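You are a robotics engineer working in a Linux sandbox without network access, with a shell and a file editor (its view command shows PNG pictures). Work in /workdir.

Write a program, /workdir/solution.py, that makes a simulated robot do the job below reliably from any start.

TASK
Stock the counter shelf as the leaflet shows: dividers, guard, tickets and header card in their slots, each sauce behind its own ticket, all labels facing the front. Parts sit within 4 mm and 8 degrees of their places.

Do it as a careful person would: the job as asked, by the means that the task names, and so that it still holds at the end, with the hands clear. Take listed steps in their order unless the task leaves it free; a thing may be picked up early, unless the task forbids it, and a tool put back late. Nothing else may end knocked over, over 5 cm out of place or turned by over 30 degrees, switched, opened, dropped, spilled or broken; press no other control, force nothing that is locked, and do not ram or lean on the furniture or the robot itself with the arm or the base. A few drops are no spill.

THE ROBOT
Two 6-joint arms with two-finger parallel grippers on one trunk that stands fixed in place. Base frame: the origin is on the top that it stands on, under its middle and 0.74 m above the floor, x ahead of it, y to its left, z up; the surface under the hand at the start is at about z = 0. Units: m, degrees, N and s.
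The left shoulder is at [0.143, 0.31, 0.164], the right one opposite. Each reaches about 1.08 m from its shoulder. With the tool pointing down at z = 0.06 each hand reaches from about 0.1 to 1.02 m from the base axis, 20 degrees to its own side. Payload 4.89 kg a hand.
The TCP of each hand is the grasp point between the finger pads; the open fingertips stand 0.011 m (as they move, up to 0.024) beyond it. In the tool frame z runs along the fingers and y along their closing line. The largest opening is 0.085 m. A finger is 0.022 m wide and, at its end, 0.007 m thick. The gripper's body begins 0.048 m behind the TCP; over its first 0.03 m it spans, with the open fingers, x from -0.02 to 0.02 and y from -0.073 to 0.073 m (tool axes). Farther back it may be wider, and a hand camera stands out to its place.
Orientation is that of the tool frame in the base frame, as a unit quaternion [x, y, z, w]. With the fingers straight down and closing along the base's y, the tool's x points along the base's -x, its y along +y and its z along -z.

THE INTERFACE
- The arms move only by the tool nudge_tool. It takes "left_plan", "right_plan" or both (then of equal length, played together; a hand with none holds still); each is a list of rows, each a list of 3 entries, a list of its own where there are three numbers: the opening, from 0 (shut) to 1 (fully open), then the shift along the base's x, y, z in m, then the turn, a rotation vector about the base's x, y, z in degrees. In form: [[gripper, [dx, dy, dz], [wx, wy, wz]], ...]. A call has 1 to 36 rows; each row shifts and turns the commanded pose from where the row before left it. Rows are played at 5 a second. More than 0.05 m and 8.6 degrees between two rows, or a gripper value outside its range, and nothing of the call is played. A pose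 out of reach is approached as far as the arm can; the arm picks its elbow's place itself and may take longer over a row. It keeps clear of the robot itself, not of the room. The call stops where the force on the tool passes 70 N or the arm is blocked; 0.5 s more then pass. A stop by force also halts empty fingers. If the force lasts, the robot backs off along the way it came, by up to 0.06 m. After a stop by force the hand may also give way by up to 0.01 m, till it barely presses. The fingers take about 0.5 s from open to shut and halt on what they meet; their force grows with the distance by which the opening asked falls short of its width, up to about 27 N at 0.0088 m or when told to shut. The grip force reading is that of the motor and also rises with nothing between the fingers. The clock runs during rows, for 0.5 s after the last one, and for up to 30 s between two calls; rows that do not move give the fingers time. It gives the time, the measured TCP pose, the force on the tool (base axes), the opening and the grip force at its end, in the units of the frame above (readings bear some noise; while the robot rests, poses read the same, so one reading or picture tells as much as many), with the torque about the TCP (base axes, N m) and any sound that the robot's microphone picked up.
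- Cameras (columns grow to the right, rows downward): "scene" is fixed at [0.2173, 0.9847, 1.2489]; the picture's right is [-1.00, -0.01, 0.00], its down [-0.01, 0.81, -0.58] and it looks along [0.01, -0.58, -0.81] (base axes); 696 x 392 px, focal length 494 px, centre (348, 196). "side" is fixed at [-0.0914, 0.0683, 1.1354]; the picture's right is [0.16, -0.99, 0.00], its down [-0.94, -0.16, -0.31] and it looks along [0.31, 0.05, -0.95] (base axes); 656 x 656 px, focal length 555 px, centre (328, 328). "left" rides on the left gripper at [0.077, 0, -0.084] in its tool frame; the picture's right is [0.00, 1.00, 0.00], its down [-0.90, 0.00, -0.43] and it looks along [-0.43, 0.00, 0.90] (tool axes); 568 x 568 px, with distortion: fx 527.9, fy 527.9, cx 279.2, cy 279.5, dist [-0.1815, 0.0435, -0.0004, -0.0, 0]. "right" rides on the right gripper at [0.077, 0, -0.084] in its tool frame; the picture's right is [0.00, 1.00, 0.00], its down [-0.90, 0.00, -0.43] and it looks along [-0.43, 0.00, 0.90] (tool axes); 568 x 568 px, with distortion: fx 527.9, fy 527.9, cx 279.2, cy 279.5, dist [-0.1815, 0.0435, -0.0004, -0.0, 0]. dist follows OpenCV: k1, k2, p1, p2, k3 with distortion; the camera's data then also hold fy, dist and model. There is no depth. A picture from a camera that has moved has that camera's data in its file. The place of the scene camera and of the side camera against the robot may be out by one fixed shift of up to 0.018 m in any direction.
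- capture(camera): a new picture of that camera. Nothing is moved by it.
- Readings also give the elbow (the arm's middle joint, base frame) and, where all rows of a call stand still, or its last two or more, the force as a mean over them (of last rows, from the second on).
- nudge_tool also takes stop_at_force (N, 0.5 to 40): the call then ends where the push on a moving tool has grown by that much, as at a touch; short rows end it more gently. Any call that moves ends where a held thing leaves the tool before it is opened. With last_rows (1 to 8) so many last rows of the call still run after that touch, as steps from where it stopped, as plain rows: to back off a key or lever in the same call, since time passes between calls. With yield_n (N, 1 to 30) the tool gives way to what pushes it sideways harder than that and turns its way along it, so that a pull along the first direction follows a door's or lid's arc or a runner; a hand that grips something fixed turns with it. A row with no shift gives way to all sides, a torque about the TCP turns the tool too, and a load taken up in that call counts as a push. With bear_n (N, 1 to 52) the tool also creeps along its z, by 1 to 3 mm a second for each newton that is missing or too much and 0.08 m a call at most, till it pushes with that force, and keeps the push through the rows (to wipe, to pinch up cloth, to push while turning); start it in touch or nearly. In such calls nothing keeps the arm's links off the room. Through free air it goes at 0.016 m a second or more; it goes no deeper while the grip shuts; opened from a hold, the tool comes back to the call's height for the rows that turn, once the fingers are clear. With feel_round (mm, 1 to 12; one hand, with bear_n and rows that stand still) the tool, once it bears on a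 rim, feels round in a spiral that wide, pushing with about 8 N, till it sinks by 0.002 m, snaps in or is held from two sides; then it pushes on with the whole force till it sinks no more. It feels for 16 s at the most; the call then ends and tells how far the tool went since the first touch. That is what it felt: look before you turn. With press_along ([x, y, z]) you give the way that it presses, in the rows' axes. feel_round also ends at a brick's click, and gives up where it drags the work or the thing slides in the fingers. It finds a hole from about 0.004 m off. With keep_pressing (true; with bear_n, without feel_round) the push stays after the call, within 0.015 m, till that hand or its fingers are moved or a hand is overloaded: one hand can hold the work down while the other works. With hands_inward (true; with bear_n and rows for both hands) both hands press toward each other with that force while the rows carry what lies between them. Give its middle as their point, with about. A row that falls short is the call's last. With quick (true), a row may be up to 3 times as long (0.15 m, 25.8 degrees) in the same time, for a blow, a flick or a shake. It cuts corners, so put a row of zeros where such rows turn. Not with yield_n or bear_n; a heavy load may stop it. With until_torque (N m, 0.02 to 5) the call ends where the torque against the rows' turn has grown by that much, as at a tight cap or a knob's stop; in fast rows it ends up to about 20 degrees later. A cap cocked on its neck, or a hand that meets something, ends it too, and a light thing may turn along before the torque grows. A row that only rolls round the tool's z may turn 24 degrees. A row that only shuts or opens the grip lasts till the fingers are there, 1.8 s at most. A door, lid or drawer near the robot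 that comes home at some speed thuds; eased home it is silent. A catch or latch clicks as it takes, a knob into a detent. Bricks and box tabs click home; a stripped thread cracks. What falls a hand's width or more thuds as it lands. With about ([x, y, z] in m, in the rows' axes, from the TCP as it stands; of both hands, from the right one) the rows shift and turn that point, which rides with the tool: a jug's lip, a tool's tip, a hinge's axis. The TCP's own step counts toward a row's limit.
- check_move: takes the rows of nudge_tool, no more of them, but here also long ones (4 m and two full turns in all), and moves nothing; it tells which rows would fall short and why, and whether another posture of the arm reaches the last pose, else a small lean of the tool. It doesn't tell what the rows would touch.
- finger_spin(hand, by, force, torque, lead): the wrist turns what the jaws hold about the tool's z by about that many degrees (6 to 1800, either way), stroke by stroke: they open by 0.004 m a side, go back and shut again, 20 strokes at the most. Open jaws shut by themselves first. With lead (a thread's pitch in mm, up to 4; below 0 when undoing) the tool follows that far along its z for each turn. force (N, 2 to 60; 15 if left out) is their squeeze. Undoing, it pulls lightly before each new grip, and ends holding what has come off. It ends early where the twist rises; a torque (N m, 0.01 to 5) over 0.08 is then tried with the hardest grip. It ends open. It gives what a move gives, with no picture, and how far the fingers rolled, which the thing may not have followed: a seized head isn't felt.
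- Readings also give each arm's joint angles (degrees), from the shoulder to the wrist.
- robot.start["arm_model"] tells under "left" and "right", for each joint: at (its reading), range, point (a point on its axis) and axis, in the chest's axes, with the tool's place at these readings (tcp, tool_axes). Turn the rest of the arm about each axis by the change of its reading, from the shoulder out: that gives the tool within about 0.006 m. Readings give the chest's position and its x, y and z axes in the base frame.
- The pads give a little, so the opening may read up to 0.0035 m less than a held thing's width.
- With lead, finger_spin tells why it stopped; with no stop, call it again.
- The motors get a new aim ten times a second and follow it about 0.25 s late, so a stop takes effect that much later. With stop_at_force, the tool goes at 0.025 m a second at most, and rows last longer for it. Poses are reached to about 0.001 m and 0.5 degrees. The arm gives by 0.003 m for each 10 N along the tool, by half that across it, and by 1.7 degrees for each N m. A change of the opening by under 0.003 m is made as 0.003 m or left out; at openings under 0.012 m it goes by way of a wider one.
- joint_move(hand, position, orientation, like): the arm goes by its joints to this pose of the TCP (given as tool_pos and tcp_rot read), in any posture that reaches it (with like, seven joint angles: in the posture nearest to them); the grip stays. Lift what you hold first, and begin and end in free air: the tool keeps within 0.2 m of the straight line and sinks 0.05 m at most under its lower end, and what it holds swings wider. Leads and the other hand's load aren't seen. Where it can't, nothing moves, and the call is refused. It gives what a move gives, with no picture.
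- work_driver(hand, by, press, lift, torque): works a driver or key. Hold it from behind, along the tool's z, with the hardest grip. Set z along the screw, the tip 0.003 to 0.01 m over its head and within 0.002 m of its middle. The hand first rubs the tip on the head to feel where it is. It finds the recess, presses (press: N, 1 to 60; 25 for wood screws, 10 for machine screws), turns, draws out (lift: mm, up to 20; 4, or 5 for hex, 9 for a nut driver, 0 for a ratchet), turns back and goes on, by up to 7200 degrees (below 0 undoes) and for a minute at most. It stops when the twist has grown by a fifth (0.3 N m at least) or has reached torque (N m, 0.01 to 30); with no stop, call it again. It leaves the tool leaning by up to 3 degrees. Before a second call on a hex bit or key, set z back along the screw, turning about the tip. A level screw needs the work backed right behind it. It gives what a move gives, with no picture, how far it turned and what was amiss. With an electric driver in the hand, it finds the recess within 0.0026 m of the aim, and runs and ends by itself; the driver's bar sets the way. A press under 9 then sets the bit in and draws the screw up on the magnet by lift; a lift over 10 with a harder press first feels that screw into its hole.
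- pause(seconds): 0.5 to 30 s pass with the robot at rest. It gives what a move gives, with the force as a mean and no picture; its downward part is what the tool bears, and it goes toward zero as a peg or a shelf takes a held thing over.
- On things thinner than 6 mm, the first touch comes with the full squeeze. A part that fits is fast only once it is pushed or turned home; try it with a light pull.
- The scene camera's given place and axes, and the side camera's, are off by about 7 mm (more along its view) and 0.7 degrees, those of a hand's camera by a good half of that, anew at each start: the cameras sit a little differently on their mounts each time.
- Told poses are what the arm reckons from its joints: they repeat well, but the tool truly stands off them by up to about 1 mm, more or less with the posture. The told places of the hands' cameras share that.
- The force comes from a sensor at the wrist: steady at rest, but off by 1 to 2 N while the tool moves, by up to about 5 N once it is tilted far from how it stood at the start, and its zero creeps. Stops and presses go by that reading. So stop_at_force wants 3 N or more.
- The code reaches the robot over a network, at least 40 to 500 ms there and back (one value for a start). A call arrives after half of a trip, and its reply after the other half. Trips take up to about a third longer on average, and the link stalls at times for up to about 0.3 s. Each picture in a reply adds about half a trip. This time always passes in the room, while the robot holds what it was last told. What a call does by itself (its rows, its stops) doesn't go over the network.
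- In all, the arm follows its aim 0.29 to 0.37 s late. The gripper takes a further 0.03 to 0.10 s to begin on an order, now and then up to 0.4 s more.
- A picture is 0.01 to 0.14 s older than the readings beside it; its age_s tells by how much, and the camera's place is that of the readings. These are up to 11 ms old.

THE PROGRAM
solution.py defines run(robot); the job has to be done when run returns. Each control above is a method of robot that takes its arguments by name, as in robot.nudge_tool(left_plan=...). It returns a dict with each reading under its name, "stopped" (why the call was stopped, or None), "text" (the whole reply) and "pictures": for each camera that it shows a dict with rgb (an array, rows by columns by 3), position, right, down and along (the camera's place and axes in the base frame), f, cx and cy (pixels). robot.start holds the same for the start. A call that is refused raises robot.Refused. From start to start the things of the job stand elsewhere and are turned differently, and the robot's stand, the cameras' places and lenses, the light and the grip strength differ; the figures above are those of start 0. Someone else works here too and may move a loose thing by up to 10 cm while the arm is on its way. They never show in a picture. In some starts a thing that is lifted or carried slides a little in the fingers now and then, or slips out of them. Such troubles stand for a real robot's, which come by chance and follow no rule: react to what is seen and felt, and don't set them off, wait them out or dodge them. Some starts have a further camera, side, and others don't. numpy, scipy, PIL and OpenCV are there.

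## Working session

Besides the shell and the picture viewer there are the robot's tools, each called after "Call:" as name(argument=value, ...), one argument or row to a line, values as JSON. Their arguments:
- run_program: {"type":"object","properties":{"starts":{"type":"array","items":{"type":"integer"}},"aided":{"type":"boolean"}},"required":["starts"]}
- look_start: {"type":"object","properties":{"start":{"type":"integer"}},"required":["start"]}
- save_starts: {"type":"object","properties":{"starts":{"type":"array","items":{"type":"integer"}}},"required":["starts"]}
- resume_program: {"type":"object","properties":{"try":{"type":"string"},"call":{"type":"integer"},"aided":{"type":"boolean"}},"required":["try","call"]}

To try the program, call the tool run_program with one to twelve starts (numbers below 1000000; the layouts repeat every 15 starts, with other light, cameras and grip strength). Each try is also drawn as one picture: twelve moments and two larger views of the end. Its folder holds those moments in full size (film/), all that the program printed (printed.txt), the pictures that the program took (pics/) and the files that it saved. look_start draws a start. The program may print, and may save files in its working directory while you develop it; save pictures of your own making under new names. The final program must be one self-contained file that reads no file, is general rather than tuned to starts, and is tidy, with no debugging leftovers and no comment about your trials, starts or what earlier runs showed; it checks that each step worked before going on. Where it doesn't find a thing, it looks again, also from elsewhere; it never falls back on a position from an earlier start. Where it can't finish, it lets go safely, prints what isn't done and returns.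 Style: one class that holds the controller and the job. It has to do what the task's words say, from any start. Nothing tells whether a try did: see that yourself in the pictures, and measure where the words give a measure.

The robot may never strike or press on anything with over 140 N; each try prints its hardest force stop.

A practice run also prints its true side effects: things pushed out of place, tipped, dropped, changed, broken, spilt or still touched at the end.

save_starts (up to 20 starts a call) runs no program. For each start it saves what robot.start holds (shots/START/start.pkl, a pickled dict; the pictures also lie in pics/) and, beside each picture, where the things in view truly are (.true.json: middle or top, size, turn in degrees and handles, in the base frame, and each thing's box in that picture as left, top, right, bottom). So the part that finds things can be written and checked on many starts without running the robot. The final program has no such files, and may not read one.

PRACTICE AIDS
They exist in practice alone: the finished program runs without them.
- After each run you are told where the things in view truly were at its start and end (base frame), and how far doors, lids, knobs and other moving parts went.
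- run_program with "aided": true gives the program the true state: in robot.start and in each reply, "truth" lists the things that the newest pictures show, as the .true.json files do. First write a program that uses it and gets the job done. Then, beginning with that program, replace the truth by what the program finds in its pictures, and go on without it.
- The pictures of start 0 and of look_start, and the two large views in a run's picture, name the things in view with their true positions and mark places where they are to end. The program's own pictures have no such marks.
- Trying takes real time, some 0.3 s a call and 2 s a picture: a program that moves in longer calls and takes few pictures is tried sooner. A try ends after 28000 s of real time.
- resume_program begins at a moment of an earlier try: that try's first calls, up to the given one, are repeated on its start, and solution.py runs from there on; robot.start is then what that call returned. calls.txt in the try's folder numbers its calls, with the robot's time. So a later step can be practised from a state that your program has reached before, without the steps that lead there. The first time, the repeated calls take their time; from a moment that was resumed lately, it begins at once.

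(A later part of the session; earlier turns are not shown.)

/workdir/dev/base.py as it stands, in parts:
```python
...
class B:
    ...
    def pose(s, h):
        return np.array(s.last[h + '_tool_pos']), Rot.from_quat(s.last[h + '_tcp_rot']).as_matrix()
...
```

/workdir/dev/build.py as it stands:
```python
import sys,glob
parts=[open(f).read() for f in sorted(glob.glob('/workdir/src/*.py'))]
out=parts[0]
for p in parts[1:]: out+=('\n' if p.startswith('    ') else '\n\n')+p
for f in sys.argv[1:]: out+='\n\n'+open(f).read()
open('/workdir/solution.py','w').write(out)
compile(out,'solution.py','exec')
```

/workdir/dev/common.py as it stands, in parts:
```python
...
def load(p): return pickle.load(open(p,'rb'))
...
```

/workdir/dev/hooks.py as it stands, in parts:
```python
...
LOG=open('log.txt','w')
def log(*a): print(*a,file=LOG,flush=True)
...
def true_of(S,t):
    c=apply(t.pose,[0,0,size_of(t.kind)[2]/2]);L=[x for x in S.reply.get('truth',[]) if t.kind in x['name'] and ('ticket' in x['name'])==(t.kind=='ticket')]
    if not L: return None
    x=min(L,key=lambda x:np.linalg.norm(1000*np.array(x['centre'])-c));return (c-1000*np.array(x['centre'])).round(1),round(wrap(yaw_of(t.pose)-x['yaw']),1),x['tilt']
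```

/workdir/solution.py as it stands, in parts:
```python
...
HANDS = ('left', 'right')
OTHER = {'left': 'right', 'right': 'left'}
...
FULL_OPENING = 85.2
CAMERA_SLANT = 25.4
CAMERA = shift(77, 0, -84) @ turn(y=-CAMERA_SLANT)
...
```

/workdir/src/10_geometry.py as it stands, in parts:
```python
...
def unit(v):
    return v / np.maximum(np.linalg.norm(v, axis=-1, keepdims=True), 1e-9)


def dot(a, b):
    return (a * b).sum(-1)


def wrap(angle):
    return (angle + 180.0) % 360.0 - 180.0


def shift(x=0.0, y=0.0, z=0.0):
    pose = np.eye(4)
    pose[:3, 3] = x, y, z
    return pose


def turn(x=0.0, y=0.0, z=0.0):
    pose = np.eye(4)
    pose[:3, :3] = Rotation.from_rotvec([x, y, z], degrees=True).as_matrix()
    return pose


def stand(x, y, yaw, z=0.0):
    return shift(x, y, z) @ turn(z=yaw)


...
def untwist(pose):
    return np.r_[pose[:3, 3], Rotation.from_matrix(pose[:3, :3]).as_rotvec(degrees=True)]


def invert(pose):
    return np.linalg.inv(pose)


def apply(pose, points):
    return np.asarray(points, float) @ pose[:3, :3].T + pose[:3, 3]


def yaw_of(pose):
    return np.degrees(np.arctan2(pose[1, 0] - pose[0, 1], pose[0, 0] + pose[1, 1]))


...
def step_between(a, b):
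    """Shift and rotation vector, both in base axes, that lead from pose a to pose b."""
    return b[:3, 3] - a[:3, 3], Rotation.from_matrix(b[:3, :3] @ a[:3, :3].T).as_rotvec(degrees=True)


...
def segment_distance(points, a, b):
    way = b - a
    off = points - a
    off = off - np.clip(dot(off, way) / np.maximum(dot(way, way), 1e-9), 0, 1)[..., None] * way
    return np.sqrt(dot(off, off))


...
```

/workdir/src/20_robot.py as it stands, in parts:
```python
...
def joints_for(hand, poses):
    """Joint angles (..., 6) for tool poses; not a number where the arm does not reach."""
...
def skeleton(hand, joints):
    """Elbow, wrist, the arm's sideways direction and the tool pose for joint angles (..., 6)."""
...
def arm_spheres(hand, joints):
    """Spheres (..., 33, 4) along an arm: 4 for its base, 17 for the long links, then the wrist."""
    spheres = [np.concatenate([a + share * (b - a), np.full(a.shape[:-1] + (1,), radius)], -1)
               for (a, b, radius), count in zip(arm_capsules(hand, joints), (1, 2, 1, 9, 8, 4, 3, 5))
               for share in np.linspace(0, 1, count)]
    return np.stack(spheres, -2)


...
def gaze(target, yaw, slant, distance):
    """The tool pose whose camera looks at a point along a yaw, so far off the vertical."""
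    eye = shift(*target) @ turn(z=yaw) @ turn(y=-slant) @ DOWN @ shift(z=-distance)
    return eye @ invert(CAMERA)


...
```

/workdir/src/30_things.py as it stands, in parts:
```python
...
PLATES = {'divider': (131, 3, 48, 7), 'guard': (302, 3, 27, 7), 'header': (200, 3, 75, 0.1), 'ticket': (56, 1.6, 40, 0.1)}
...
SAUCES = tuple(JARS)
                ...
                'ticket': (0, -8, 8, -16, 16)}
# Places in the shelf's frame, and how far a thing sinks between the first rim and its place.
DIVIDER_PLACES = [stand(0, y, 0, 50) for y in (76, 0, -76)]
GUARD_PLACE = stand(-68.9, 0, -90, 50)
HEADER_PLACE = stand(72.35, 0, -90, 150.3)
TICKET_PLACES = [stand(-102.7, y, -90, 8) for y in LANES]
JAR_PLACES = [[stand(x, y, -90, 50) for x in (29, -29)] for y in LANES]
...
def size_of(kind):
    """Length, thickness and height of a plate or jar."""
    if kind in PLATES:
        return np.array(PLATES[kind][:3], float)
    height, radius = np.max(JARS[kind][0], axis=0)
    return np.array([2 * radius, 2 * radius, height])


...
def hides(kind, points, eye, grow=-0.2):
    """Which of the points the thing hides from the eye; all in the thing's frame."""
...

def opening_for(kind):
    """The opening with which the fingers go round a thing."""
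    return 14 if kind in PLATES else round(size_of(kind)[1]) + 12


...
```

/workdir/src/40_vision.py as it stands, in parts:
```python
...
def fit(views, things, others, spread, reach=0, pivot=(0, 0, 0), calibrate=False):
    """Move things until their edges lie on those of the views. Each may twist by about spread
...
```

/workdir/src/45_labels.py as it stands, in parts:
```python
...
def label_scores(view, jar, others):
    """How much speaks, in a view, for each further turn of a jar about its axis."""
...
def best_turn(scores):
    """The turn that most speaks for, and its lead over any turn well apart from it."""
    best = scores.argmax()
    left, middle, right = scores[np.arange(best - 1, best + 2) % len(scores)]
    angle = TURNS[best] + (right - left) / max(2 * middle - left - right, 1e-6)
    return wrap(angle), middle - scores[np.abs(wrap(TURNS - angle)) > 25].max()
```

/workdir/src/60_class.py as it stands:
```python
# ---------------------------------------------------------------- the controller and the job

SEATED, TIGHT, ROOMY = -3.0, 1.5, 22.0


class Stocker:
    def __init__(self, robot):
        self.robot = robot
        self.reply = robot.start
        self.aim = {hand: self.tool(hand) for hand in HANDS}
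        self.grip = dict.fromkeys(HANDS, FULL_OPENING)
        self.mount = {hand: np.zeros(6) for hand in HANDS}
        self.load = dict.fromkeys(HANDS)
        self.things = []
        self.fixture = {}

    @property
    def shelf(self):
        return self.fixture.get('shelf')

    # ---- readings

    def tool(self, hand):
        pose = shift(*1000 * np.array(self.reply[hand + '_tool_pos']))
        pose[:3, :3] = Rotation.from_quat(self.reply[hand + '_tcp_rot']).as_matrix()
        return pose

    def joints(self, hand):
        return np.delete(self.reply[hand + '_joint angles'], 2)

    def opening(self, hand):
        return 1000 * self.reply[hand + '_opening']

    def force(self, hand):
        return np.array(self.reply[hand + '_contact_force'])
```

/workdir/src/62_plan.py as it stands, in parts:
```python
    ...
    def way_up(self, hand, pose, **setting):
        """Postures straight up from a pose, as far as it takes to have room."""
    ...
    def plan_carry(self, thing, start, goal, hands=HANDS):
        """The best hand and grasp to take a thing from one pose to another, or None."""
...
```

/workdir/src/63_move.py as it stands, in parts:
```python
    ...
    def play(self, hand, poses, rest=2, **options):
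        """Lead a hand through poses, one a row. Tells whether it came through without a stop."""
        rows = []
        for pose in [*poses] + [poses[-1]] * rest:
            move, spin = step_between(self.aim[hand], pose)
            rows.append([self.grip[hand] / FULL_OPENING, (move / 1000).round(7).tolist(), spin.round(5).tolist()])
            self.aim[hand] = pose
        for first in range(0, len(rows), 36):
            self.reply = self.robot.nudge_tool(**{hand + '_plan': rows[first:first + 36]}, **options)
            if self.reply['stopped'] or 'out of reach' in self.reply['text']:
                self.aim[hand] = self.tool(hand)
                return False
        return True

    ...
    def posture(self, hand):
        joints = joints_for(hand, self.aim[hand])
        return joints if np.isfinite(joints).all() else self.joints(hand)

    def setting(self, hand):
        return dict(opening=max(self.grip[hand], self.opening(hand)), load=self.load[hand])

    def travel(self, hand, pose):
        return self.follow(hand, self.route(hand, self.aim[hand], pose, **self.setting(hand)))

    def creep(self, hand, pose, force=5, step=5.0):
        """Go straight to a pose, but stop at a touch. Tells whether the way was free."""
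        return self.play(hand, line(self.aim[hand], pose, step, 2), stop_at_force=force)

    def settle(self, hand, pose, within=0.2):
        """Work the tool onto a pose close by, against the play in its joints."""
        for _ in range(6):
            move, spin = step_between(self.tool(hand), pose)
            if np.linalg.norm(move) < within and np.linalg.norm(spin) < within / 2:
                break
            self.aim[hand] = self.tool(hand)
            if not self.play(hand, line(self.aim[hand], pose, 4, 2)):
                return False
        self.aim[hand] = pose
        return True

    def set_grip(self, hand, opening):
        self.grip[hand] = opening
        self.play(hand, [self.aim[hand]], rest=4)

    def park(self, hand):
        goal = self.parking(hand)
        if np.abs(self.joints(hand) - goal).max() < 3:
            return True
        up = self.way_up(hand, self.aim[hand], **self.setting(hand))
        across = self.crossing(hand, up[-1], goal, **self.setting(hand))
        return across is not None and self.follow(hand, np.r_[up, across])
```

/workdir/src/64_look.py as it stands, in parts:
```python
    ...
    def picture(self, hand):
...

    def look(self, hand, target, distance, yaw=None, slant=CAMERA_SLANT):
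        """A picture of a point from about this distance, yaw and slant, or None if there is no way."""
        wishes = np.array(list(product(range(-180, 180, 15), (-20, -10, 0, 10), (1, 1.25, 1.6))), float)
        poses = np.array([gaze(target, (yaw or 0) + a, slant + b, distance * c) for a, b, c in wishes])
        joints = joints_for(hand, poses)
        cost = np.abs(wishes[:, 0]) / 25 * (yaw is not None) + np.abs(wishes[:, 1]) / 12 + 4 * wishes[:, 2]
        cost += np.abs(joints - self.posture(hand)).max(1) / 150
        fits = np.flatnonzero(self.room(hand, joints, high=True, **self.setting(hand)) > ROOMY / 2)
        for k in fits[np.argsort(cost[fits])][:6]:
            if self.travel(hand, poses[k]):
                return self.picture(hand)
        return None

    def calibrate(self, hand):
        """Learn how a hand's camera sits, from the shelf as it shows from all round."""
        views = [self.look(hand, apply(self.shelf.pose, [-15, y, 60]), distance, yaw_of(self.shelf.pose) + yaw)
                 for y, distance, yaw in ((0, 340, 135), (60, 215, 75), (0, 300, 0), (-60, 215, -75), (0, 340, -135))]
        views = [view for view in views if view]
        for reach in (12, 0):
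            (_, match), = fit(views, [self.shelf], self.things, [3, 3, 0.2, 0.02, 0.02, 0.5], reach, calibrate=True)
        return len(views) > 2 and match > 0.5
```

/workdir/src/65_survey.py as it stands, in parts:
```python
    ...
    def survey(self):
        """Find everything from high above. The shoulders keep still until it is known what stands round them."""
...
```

View /tmp/m.png

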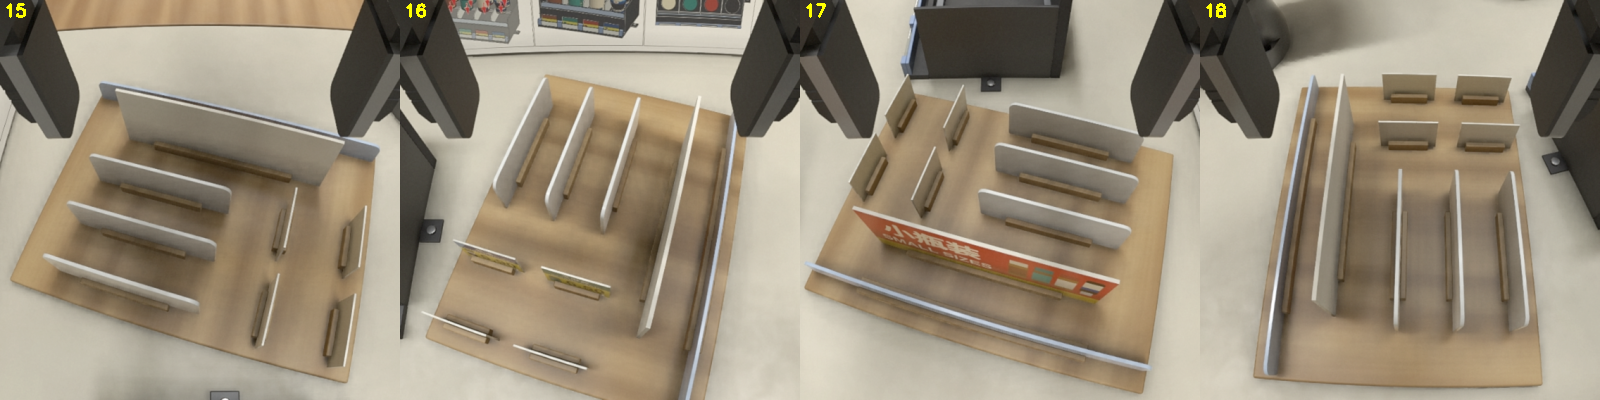

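```bash
cd /workdir; python3 - <<'E'
p='src/64_look.py';s=open(p).read()
old=s[s.index("    def look(self"):s.index("    def calibrate(self")]
new='''    def blocked(self, hand, joints, target, skip):
        """For which postures something stands between the hand's camera and a point."""
        eyes = (skeleton(hand, joints)[3] @ CAMERA)[:, :3, 3]
        hidden = np.zeros(len(eyes), bool)
        for links in (arm_spheres(hand, joints)[:, :21], arm_spheres(OTHER[hand], self.joints(OTHER[hand]))):
            hidden |= (segment_distance(links[..., :3], eyes[:, None], target) < links[..., 3] + 15).any(1)
        for thing in self.things:
            if thing is not skip:
                back = invert(thing.pose)
                hidden |= hides(thing.kind, apply(back, eyes), apply(back, target))
        return hidden

    def look(self, hand, target, distance, yaws=None, slant=CAMERA_SLANT, subject=None, idle=None):
        """A picture of a point from about this distance and slant, along one of some yaws; or None.
        The subject does not count as hiding the point; idle is a posture that the other arm needs next."""
        wishes = np.array(list(product(range(-180, 180, 15), (-20, -10, 0, 10), (1, 1.25, 1.6))), float)
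        wishes[:, 0] += yaws[0] if yaws else 0
        poses = np.array([gaze(target, yaw, slant + more, distance * times) for yaw, more, times in wishes])
        joints = joints_for(hand, poses)
        room = self.room(hand, joints, high=True, **self.setting(hand))
        if idle is not None:
            room = np.minimum(room, self.room(hand, joints, idle=idle, **self.setting(hand)))
        fits = room > ROOMY / 2
        wishes, poses, joints = wishes[fits], poses[fits], joints[fits]
        cost = np.abs(wishes[:, 1]) / 12 + 4 * wishes[:, 2] + np.abs(joints - self.posture(hand)).max(1, initial=0) / 150
        cost += 5 * self.blocked(hand, joints, target, subject)
        if yaws:
            cost += np.abs(wrap(wishes[:, :1] - yaws)).min(1) / 25
        for k in np.argsort(cost)[:6]:
            if self.travel(hand, poses[k]):
                return self.picture(hand)
        return None

    def look_round(self, thing, point, distance, yaws, slant=CAMERA_SLANT):
        """Pictures of a point of a thing along each of some yaws of the thing, by the nearer hand."""
        target = apply(thing.pose, point)
        hand = 'left' if target[1] > 0 else 'right'
        require(self.park(OTHER[hand]), 'an arm cannot get out of the way')
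        self.set_grip(hand, FULL_OPENING)
        views = [self.look(hand, target, distance, [yaw_of(thing.pose) + yaw], slant, thing) for yaw in yaws]
        require(any(views), f'no view of the {thing.name}')
        return [view for view in views if view]

    def refit(self, views, thing, spread, reach=8, pivot=(0, 0, 0)):
        """Fit a thing to views; gives the share of its edges that match, or 0 where too few show."""
        (count, match), = fit(views, [thing], self.things, spread, reach, pivot)
        return match if count > 10 else 0.0

    def tie_to_shelf(self, view):
        """Shift a view's camera so that the shelf shows where it is known to be."""
        known = self.shelf.pose
        match = self.refit([view], self.shelf, [2, 2, 1, 0.15, 0.15, 0.4], 10)
        view.camera, self.shelf.pose = known @ invert(self.shelf.pose) @ view.camera, known
        return match

'''
s=s.replace(old,new).replace("distance, yaw_of(self.shelf.pose) + yaw)","distance, [yaw_of(self.shelf.pose) + yaw], subject=self.shelf)")
s=s.replace("""        views = [self.look(hand, apply(self.shelf.pose, [-15, y, 60]), distance, [yaw_of(self.shelf.pose) + yaw], subject=self.shelf)
""","""        heading = yaw_of(self.shelf.pose)
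        views = [self.look(hand, apply(self.shelf.pose, [-15, y, 60]), distance, [heading + yaw], subject=self.shelf)
""")
open(p,'w').write(s)
p='src/63_move.py';s=open(p).read()
s=s.replace("""            self.reply = self.robot.nudge_tool(**{hand + '_plan': rows[first:first + 36]}, **options)
""","""            self.reply = self.robot.nudge_tool(**{hand + '_plan': rows[first:first + 36]}, **options)
            if self.load[hand]:
                self.load[hand][0].pose = self.tool(hand) @ invert(self.load[hand][1])
""")
old=s[s.index("    def settle("):s.index("    def set_grip(")]
s=s.replace(old,'')
s=s.replace("""        self.grip[hand] = opening
        self.play(hand, [self.aim[hand]], rest=4)
""","""        if self.grip[hand] != opening:
            self.grip[hand] = opening
            self.play(hand, [self.aim[hand]], rest=4)
""")
open(p,'w').write(s)
p='src/60_class.py';s=open(p).read()
s=s.replace("""

class Stocker:""","""

def require(holds, trouble):
    if not holds:
        raise RuntimeError(trouble)


class Stocker:""")
open(p,'w').write(s)
p='src/30_things.py';s=open(p).read()
s=s.replace("# Places in the shelf's frame, and how far a thing sinks between the first rim and its place.","# How far above its place a thing is held for the last look, clear of every rim.\nHOVER = {'divider': 24, 'guard': 62, 'header': 28, 'ticket': 34, **dict.fromkeys(SAUCES, 60)}\n# Places in the shelf's frame.")
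open(p,'w').write(s)
E
cat > src/70_carry.py <<'E'
    # ---- taking and placing one thing

    def holds(self, hand, thing):
        return abs(self.opening(hand) - size_of(thing.kind)[1]) < (1.2 if thing.kind in PLATES else 5)

    def take(self, hand, thing, grasp):
        require(self.park(OTHER[hand]), 'an arm cannot get out of the way')
        self.set_grip(hand, opening_for(thing.kind))
        way = self.way_up(hand, thing.pose @ grasp, **self.setting(hand))
        require(self.travel(hand, skeleton(hand, way[:6][-1])[3]), f'no way to the {thing.name}')
        spread = [0.5, 1.5, 0.3, 1, 0, 1] if thing.kind in PLATES else [2.5, 2.5, 0.3, 0, 0, 0]
        require(self.refit([self.picture(hand)], thing, spread, 12) > 0.3, f'the {thing.name} is not where it was')
        require(self.creep(hand, shift(z=40) @ thing.pose @ grasp, 8) and self.creep(hand, thing.pose @ grasp, 6),
                f'the fingers meet something at the {thing.name}')
        self.set_grip(hand, 0)
        require(self.holds(hand, thing), f'the fingers miss the {thing.name}')
        self.load[hand] = thing, squared(invert(thing.pose) @ self.tool(hand))

    def bring(self, hand, goal, height):
        """Carry what a hand holds to some height over a pose."""
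        thing, grasp = self.load[hand]
        require(self.creep(hand, shift(z=20) @ self.aim[hand], 15), f'the {thing.name} does not come free')
        arrived = self.travel(hand, shift(z=height) @ goal @ grasp)
        require(self.holds(hand, thing), f'the {thing.name} has slipped out')
        require(arrived, f'no way with the {thing.name}')

    def regrasp(self, hand):
        """Take the held thing's pose, as it was just measured, for how it sits in the fingers."""
        thing = self.load[hand][0]
        self.load[hand] = thing, invert(thing.pose) @ self.tool(hand)
        return self.load[hand][1]

    def let_go(self, hand):
        thing, self.load[hand] = self.load[hand][0], None
        self.set_grip(hand, opening_for(thing.kind))
        way = self.way_up(hand, self.aim[hand], **self.setting(hand))
        self.creep(hand, skeleton(hand, way[:6][-1])[3], 10)

    def sight_plate(self, hand, goal):
        """Measure a held plate against the shelf: edge on by its own hand, face on by the other."""
        plate, grasp = self.load[hand]
        length, _, height = size_of(plate.kind)
        own = self.picture(hand)
        self.refit([own], self.shelf, [1, 1, 0.3, 0, 0, 0.3])
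        self.set_grip(OTHER[hand], FULL_OPENING)
        faces = [yaw_of(plate.pose) + 90] + [yaw_of(plate.pose) - 90] * (plate.kind != 'ticket')
        side = self.look(OTHER[hand], apply(plate.pose, [0, 0, 0]), 230 + 0.6 * length, faces, 55, plate,
                         joints_for(hand, goal @ grasp))
        require(side and self.tie_to_shelf(side) > 0.3, f'no view of the {plate.name}')
        pivot = (grasp[0, 3], 0, height)
        self.refit([own], plate, [0, 1.5, 0, 0.3, 0, 0.5], 20, pivot)
        require(self.refit([side], plate, [4, 0, 4, 0, 4, 0], 40, pivot) > 0.3, f'cannot make out the {plate.name}')
        self.refit([own, side], plate, [1, 0.5, 1, 0.3, 1, 0.3], 0, pivot)
        self.regrasp(hand)

    def insert(self, hand, place):
        plate = self.load[hand][0]
        for _ in range(3):
            self.sight_plate(hand, self.shelf.pose @ place)
            goal, grasp = self.shelf.pose @ place, self.load[hand][1]
            self.creep(hand, shift(z=HOVER[plate.kind] - 6) @ goal @ grasp)
            self.creep(hand, shift(z=-2) @ goal @ grasp, 3, 1.5)
            for _ in range(2):
                if (plate.pose - goal)[2, 3] > 2:
                    self.play(hand, [self.aim[hand]], rest=1, bear_n=6, feel_round=3, press_along=[0, 0, -1])
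                    self.aim[hand] = self.tool(hand)
                    self.creep(hand, shift(z=-(plate.pose - goal)[2, 3] - 2) @ self.aim[hand], 4, 1.5)
            if (plate.pose - goal)[2, 3] < 2:
                break
            self.creep(hand, shift(z=HOVER[plate.kind] - (plate.pose - goal)[2, 3]) @ self.aim[hand], 15)
            self.creep(hand, shift(z=HOVER[plate.kind]) @ goal @ grasp)
        else:
            raise RuntimeError(f'the {plate.name} does not go into its slot')
        self.let_go(hand)
        side = self.picture(OTHER[hand])
        self.tie_to_shelf(side)
        plate.pose = goal
        require(self.refit([side], plate, [2, 0.3, 2, 1, 1.5, 0.2], 15) > 0.3, f'cannot make out the {plate.name}')

    def set_down(self, hand, place):
        jar = self.load[hand][0]
        view = self.picture(hand)
        self.refit([view], self.shelf, [1, 1, 0.3, 0, 0, 0.3])
        self.refit([view], jar, [1.5, 1.5, 1.5, 2, 2, 0], 30, (0, 0, self.load[hand][1][2, 3]))
        goal, grasp = self.shelf.pose @ place, self.regrasp(hand)
        require(self.creep(hand, shift(z=HOVER[jar.kind] - 5) @ goal @ grasp) and self.creep(hand, shift(z=10) @ goal @ grasp),
                f'the {jar.name} meets something')
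        self.creep(hand, shift(z=-6) @ goal @ grasp, 4, 1.5)
        require(abs((jar.pose - goal)[2, 3]) < 5, f'the {jar.name} does not come to stand')
        self.let_go(hand)
        jar.pose = stand(*jar.pose[:2, 3], yaw_of(jar.pose), goal[2, 3])
        require(self.refit([self.picture(hand)], jar, [2, 2, 0, 0, 0, 0], 12) > 0.3, f'cannot make out the {jar.name}')

    def deliver(self, thing, place, plan):
        self.take(plan.hand, thing, plan.grasp)
        self.bring(plan.hand, self.shelf.pose @ place, HOVER[thing.kind])
        if thing.kind in PLATES:
            self.insert(plan.hand, place)
        else:
            self.set_down(plan.hand, place)
        move, spin = step_between(self.shelf.pose @ place, thing.pose)
        thing.done = np.linalg.norm(move) < 3 and np.linalg.norm(spin) < 6
E
python3 - <<'E'
p='/workdir/src/30_things.py';s=open(p).read()
s=s.replace('''def opening_for(kind):''','''def squared(grasp):
    """A grasp as it is once the pads have closed: the thing upright between them and in their middle."""
    across = unit(grasp[:3, 1] * [abs(grasp[0, 1]) > 0.05, 1, 0])
    along = unit(grasp[:3, 2] - dot(grasp[:3, 2], across) * across)
    square = np.eye(4)
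    square[:3] = np.c_[np.cross(across, along), across, along, grasp[:3, 3] - dot(grasp[:3, 3], across) * across]
    return square


def opening_for(kind):''')
open(p,'w').write(s)
E
cat > dev/x3.py <<'E'
def rel_truth(S,t,tag):
    print(tag,t.kind,true_of(S,t),file=LOG)
for name in ('sight_plate','take','set_down','insert'):
    def wrapf(f,name=name):
        def g(self,hand,*a):
            t=a[0] if name=='take' else self.load[hand][0];log('>',name,t.kind)
            if name in('sight_plate','set_down'): g0=self.load[hand][1]
            r=f(self,hand,*a)
            if name=='sight_plate': log('  grasp change',untwist(g0@invert(self.load[hand][1])))
            log('<',name,t.kind,true_of(self,t));return r
        return g
    setattr(Stocker,name,wrapf(getattr(Stocker,name)))
_refit=Stocker.refit
def refit(self,views,thing,spread,reach=8,pivot=(0,0,0)):
    b=thing.pose.copy();m=_refit(self,views,thing,spread,reach,pivot);log('  refit',[v.n for v in views],thing.kind,round(m,2),untwist(invert(b)@thing.pose));return m
Stocker.refit=refit
def run(robot):
    S=Stocker(robot);S.survey();al=S.things;rack=S.fixture['rack'];tray=S.fixture['tray'];Pl=al[-9:];J=al[4:12]
    for h in HANDS: S.park(h)
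    for h in HANDS: S.calibrate(h);S.park(h)
    S.look_round(S.fixture['leaflet'],[135,0,75],260,[90],45)
    V=S.look_round(rack,[0,100,30],330,(-90,0,90,180));S.refit(V,rack,[4,4,0,0,0,1]);log(fit(V,Pl,al,[3,1,.3,1,0,1],reach=8))
    V=S.look_round(tray,[0,0,40],330,(-135,-45,45,135),28);log(fit(V,J,al,[3,3,0,0,0,0],reach=8))
    for j in J:
        a,lead=best_turn(sum(label_scores(v,j,al) for v in V));j.pose=j.pose@turn(z=a);tr=true_of(S,j);log(j.kind,a,lead,tr)
        if tr and np.abs(tr[0]).max()<15 and abs(tr[1])>8: j.pose=j.pose@turn(z=-tr[1])
    for t,p in zip(Pl,DIVIDER_PLACES+[GUARD_PLACE,HEADER_PLACE]+TICKET_PLACES): t.place=p
    JJ=[]
    for n,k in list(enumerate(SAUCES))[::-1]:
        for j,p in zip([j for j in J if j.kind==k],JAR_PLACES[n]): j.place=p;JJ.append(j)
    o=''
    for grp in(Pl[:3]+[Pl[4],Pl[3]],Pl[5:],JJ):
        while grp:
            for t in grp:
                p=S.plan_carry(t,t.pose,S.shelf.pose@t.place)
                if p: break
            grp[:]=[g for g in grp if g is not t]
            if not p: o+=f'{t.kind}:noplan ';continue
            try: S.deliver(t,t.place,p);o+=f'{t.kind[:3]}:{int(t.done)} '
            except RuntimeError as e:
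                o+=f'[{e} pic{NP[0]}] ';log('!!',e);S.picture(p.hand);S.picture(OTHER[p.hand]);log(S.reply['truth'])
                if S.load[p.hand]: S.let_go(p.hand)
                else: S.creep(p.hand,shift(z=60)@S.aim[p.hand],15)
    print(o)
    for h in HANDS: S.park(h)
E
python3 dev/build.py dev/hooks.py dev/x3.py
```

```text
(no output)
```

Call:
run_program(
  starts=[1],
  aided=true,
)

```text
start 1: the program ran to its end; ended at 1087 s after 350 calls; force stops 0; side effects: none; picture: runs/017_start1/film.png
truly, at the start (base frame, m): shelf divider middle [0.343, -0.236, 0.032], turned 17.0 degrees; shelf divider middle [0.357, -0.282, 0.032], turned 17.0 degrees; shelf divider middle [0.372, -0.328, 0.032], turned 17.0 degrees; front guard middle [0.359, -0.436, 0.022], turned 17.0 degrees; header card middle [0.345, -0.393, 0.046], turned 17.0 degrees; peanut butter price ticket middle [0.198, -0.376, 0.028], turned -73.0 degrees; sesame paste price ticket middle [0.257, -0.358, 0.028], turned -73.0 degrees; hot pot dip price ticket middle [0.175, -0.302, 0.028], turned -73.0 degrees; oyster sauce price ticket middle [0.234, -0.283, 0.028], turned -73.0 degrees; small sesame paste jar middle [0.304, 0.421, 0.044], turned -20.0 degrees; small peanut butter jar middle [0.331, 0.348, 0.044], turned -105.0 degrees; small hot pot dip jar middle [0.358, 0.274, 0.052], turned 5.0 degrees; small peanut butter jar middle [0.378, 0.448, 0.044], turned -150.0 degrees; small sesame paste jar middle [0.404, 0.374, 0.044], turned -90.0 degrees; small hot pot dip jar middle [0.431, 0.301, 0.052], turned -55.0 degrees; small oyster sauce bottle middle [0.478, 0.401, 0.063], turned -125.0 degrees
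truly, at the end (base frame, m): shelf divider middle [0.343, -0.24, 0.032], turned 17.0 degrees; shelf divider middle [0.338, 0.02, 0.074], turned 0.0 degrees; shelf divider middle [0.339, 0.096, 0.074], turned 0.0 degrees; front guard middle [0.27, 0.02, 0.064], turned -90.0 degrees; header card middle [0.411, 0.02, 0.188], turned -90.0 degrees; peanut butter price ticket middle [0.237, 0.134, 0.037], turned -89.0 degrees; sesame paste price ticket middle [0.236, 0.058, 0.028], turned -90.0 degrees; hot pot dip price ticket middle [0.209, -0.019, 0.001], turned -91.0 degrees; oyster sauce price ticket middle [0.237, -0.094, 0.028], turned -90.0 degrees; small sesame paste jar middle [0.311, 0.057, 0.09], turned -89.0 degrees; small peanut butter jar middle [0.367, 0.133, 0.09], turned -89.0 degrees; small hot pot dip jar middle [0.368, -0.018, 0.098], turned -89.0 degrees; small peanut butter jar middle [0.309, 0.135, 0.09], turned -90.0 degrees; small sesame paste jar middle [0.368, 0.059, 0.09], turned -90.0 degrees; small hot pot dip jar middle [0.31, -0.019, 0.098], turned -90.0 degrees; small oyster sauce bottle middle [0.313, -0.094, 0.109], turned -88.0 degrees
div:1 div:1 [an arm cannot get out of the way pic37] hea:1 gua:1 [no view of the ticket pic49] tic:1 tic:1 tic:1 oys:1 oys:0 hot:1 hot:1 [cannot make out the sesame pic78] ses:1 pea:1 pea:1
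```

```bash
cd /workdir; grep -v '^ play\|^pic' runs/017_start1/log.txt | cut -c1-200 | grep -v "'name'" | head -150
```

```text
  refit [21, 22, 23, 24] rack 0.64 [-0.04 -1.44  0.    0.    0.   -0.25]
[(555, np.float32(0.96882224)), (526, np.float32(0.88004375)), (526, np.float32(0.89163357)), (352, np.float32(0.91060466)), (501, np.float32(0.8986757)), (399, np.float32(0.81361693)), (384, np.float
[(578, np.float32(0.6525762)), (577, np.float32(0.6530327)), (584, np.float32(0.6886152)), (516, np.float32(0.75420964)), (552, np.float32(0.7228752)), (618, np.float32(0.7214098)), (508, np.float32(0
peanut -104.68977099657059 32.623863 (array([-0.2,  0.5,  0. ]), np.float64(0.3), 0)
peanut -149.59690076112747 44.919952 (array([-0.5,  0.7,  0. ]), np.float64(0.4), 0)
sesame -89.7456873357296 20.774641 (array([0.3, 1.2, 0. ]), np.float64(0.3), 0)
sesame -20.156836792826653 12.051244 (array([-0. ,  0.9, -0. ]), np.float64(-0.2), 0)
hot pot 148.57822626829147 0.17984962 (array([-0.5,  0.7,  0. ]), np.float64(143.6), 0)
hot pot -54.57938104867935 7.6926317 (array([0.4, 0.8, 0. ]), np.float64(0.4), 0)
oyster -31.208035230636597 5.9086533 (array([ 27.1, -72.8,  -0. ]), np.float64(93.8), 0)
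oyster -126.9458492398262 9.715749 (array([0.5, 0.5, 0. ]), np.float64(-1.9), 0)
> take divider
  refit [29] divider 0.95 [-0.04  0.06 -0.03 -0.04 -0.    0.05]
< take divider (array([ 0.9,  0.8, -0.1]), np.float64(0.4), 0)
> insert divider
> sight_plate divider
  refit [30] shelf 0.82 [-0.45 -0.48 -0.02 -0.   -0.   -0.01]
  refit [31] shelf 0.84 [-0.71  2.24  0.05 -0.12 -0.02  0.1 ]
  refit [30] divider 0.87 [ 0.   -1.83  0.    0.11  0.   -0.07]
  refit [31] divider 0.79 [-0.19 -0.    0.39 -0.   -0.02  0.  ]
  refit [30, 31] divider 0.87 [ 0.12 -0.05 -0.04  0.02  0.04 -0.09]
  grasp change [ 0.02 -1.88  0.45  0.13 -0.1  -0.16]
< sight_plate divider (array([ 1. , -2.1,  0.1]), np.float64(-0.3), 0)
  refit [32] shelf 0.85 [-0.73  2.18  0.1  -0.13 -0.01  0.09]
  refit [32] divider 0.93 [ 0.68 -0.07  0.77 -0.26 -0.19  0.  ]
< insert divider (array([ 0.8, -1.6,  0.5]), np.float64(-0.0), 0)
> take divider
  refit [33] divider 0.91 [-0.25 -1.61 -0.07 -0.33 -0.   -0.18]
< take divider (array([ 0.6,  0.2, -0.2]), np.float64(0.3), 1)
> insert divider
> sight_plate divider
  refit [34] shelf 0.85 [ 0.13  0.36  0.07  0.   -0.    0.  ]
  refit [35] shelf 0.8 [-1.07  1.7  -0.21 -0.08 -0.    0.09]
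  refit [34] divider 0.8 [ 0.   -1.52  0.    0.11  0.   -0.1 ]
  refit [35] divider 0.85 [ 0.14 -0.    0.3  -0.    0.32  0.  ]
  refit [34, 35] divider 0.84 [ 0.1  -0.02  0.03  0.04 -0.07 -0.06]
  grasp change [ 0.34 -1.54  0.43  0.15  0.25 -0.16]
< sight_plate divider (array([ 1.1, -1.7,  0.4]), np.float64(-0.3), 0)
  refit [36] shelf 0.84 [-1.06  1.71 -0.14 -0.08 -0.02  0.09]
  refit [36] divider 0.91 [-0.51  0.    0.52 -0.32 -0.2  -0.  ]
< insert divider (array([ 0.7, -1.2,  0.3]), np.float64(-0.0), 0)
> take divider
!! an arm cannot get out of the way
> take header
  refit [39] header 0.85 [-0.   -1.21 -0.01  0.7   0.   -0.31]
< take header (array([ 0.9,  0.2, -0.7]), np.float64(0.1), 1)
> insert header
> sight_plate header
  refit [40] shelf 0.95 [-0.    0.03  0.06  0.    0.    0.04]
  refit [41] shelf 0.89 [-0.14  2.21 -0.33  0.01 -0.05  0.01]
  refit [40] header 0.98 [ 0.    0.69  0.    0.08 -0.   -0.11]
  refit [41] header 0.88 [ 0.85  0.    0.79 -0.   -0.15  0.  ]
  refit [40, 41] header 0.91 [-0.01  0.02 -0.01  0.01 -0.   -0.03]
  grasp change [ 0.83  0.71  0.78  0.09 -0.16 -0.15]
< sight_plate header (array([ 0.1, -1. ,  1.2]), np.float64(-0.3), 0)
  refit [42] shelf 0.82 [-0.42  2.22 -0.44  0.    0.02  0.02]
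  refit [42] header 0.89 [ 0.11  0.    0.28  0.04 -0.03  0.  ]
< insert header (array([ 0.6, -1.4, -0.1]), np.float64(0.0), 0)
> take guard
  refit [43] guard 0.92 [ 0.04 -1.99 -0.02  0.14 -0.   -0.24]
< take guard (array([ 1.5, -0.1, -0.7]), np.float64(0.2), 1)
> insert guard
> sight_plate guard
  refit [44] shelf 0.91 [ 0.04 -0.    0.05  0.   -0.   -0.01]
  refit [45] shelf 0.86 [ 0.68  2.24 -0.08 -0.02 -0.09  0.02]
  refit [44] guard 0.98 [-0.    0.99  0.   -0.02 -0.   -0.07]
  refit [45] guard 0.83 [ 0.89 -0.    0.13 -0.   -0.01 -0.  ]
  refit [44, 45] guard 0.85 [ 0.02  0.   -0.   -0.03 -0.02 -0.03]
  grasp change [ 0.91  0.99  0.12 -0.04 -0.03 -0.1 ]
< sight_plate guard (array([ 1.1, -1.3,  0.4]), np.float64(-0.2), 0)
  refit [46] shelf 0.8 [ 0.58  2.19 -0.29 -0.02  0.03  0.01]
  refit [46] guard 0.83 [-0.24 -0.03  0.21  0.16 -0.09 -0.02]
< insert guard (array([ 0.4, -1. , -0.4]), np.float64(-0.0), 0)
> take ticket
  refit [47] ticket 1.0 [-0.06 -1.37 -0.   -0.09 -0.   -0.57]
< take ticket (array([ 0.3,  0. , -0.2]), np.float64(0.0), 1)
> insert ticket
> sight_plate ticket
  refit [48] shelf 0.67 [-0.95  2.03 -0.04 -0.   -0.    0.  ]
!! no view of the ticket
> take ticket
  refit [51] ticket 0.92 [-0.13 -2.15 -0.04  0.08 -0.   -0.1 ]
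< take ticket (array([-0.4,  0.5, -0.1]), np.float64(0.1), 0)
> insert ticket
> sight_plate ticket
  refit [52] shelf 0.68 [-0.55 -0.08 -0.02 -0.   -0.    0.09]
  refit [53] shelf 0.82 [ 1.44 -1.73  0.2   0.   -0.   -0.18]
  refit [52] ticket 0.87 [ 0.   -0.41  0.    0.07 -0.   -0.01]
  refit [53] ticket 0.93 [-0.02  0.    0.32  0.    0.19  0.  ]
  refit [52, 53] ticket 0.91 [-0.07  0.06 -0.07  0.08  0.05  0.06]
  grasp change [ 0.01 -0.35  0.24  0.15  0.24  0.04]
< sight_plate ticket (array([-0.6,  0.9,  0. ]), np.float64(-0.3), 0)
  refit [54] shelf 0.84 [ 1.49 -1.78  0.12  0.02  0.   -0.17]
  refit [54] ticket 0.92 [-0.1  -0.01 -0.07 -0.43 -0.25  0.01]
< insert ticket (array([-0.8,  0.7, -0.3]), np.float64(0.1), 0)
> take ticket
  refit [55] ticket 0.86 [-0.07 -2.03 -0.01  0.06  0.   -0.09]
< take ticket (array([ 0.4,  0.3, -0.2]), np.float64(0.1), 0)
> insert ticket
> sight_plate ticket
  refit [56] shelf 0.68 [-0.5   0.29  0.01  0.    0.    0.13]
  refit [57] shelf 0.9 [ 2.52 -1.68  0.39  0.07 -0.03 -0.22]
  refit [56] ticket 0.69 [-0.    1.08  0.   -0.02  0.   -0.06]
  refit [57] ticket 0.94 [-0.56 -0.   -0.81 -0.    0.03  0.  ]
  refit [56, 57] ticket 0.86 [-0.02  0.04 -0.02  0.02  0.    0.02]
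  grasp change [-0.58  1.12 -0.83  0.    0.03 -0.03]
< sight_plate ticket (array([ 0.5,  0.2, -0.6]), np.float64(-0.4), 0)
  refit [58] shelf 0.9 [ 2.73 -1.72  0.3   0.09 -0.02 -0.27]
  refit [58] ticket 0.46 [ 0.81  0.   -0.27 -0.01  0.39 -0.  ]
< insert ticket (array([25.8,  0.6, 26.5]), np.float64(1.2), 90)
> take ticket
  refit [59] ticket 0.89 [-0.04 -1.59  0.    0.33  0.   -0.22]
< take ticket (array([ 0.8, -0.1, -0. ]), np.float64(-0.7), 0)
> insert ticket
> sight_plate ticket
  refit [60] shelf 0.66 [ 0.49 -2.43 -0.01  0.    0.    0.3 ]
  refit [61] shelf 0.81 [ 1.32  2.08  0.12  0.04  0.01 -0.49]
  refit [60] ticket 0.91 [ 0.   -2.04  0.    0.04  0.   -0.21]
  refit [61] ticket 0.94 [ 1.49 -0.    1.05 -0.   -0.83 -0.  ]
  refit [60, 61] ticket 0.93 [ 0.02  0.02 -0.01  0.03 -0.04 -0.01]
  grasp change [ 1.44 -1.96  0.94  0.15 -0.78 -0.21]
< sight_plate ticket (array([-1.7, -0.7,  1.7]), np.float64(0.1), 0)
  refit [62] shelf 0.84 [ 1.47  1.99  0.06  0.02  0.02 -0.49]
  refit [62] ticket 0.73 [ 0.34  0.    0.48 -0.41 -0.74  0.  ]
< insert ticket (array([-0.6, -2.5,  0.3]), np.float64(0.5), 3)
> take oyster
  refit [63] oyster 0.52 [-0.67  0.18  0.05 -0.   -0.   -0.  ]
< take oyster (array([ 26.6, -72.3,   0. ]), np.float64(93.8), 0)
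> set_down oyster
  refit [64] shelf 0.64 [-0.03  1.17 -0.   -0.    0.   -0.16]
  refit [64] oyster 0.61 [-0.6   0.51  2.06 -0.05 -0.25 -0.  ]
  refit [65] oyster 0.66 [ 0.78 -1.52  0.    0.    0.   -0.  ]
< set_down oyster (array([-111.8, -496.3,   45.8]), np.float64(35.3), 0)
> take oyster
  refit [66] oyster 0.53 [-0.83 -0.74  0.    0.   -0.   -0.  ]
< take oyster (array([ 0.4, -0.4,  0. ]), np.float64(-1.9), 0)
> set_down oyster
  refit [67] shelf 0.7 [-0.19  1.16  0.04 -0.   -0.   -0.33]
  refit [67] oyster 0.77 [-0.29 -3.55  2.23 -0.63 -0.1   0.  ]
  refit [68] oyster 0.56 [-0.98  3.39  0.   -0.   -0.    0.  ]
< set_down oyster (array([-0.6,  1.6, -0.2]), np.float64(-1.7), 0)
> take hot pot
  refit [69] hot pot 0.64 [-0.32  1.04  0.04  0.    0.   -0.  ]
< take hot pot (array([1.1, 0.7, 0. ]), np.float64(-1.0), 0)
> set_down hot pot
  refit [70] shelf 0.81 [ 0.06 -0.05 -0.06  0.   -0.   -0.14]
  refit [70] hot pot 0.63 [-2.09 -2.61  0.24 -0.52  0.53 -0.  ]
  refit [71] hot pot 0.63 [ 1.21  0.91  0.   -0.   -0.    0.  ]
< set_down hot pot (array([-0.1,  0.2, -0.2]), np.float64(-1.4), 0)
> take hot pot
```

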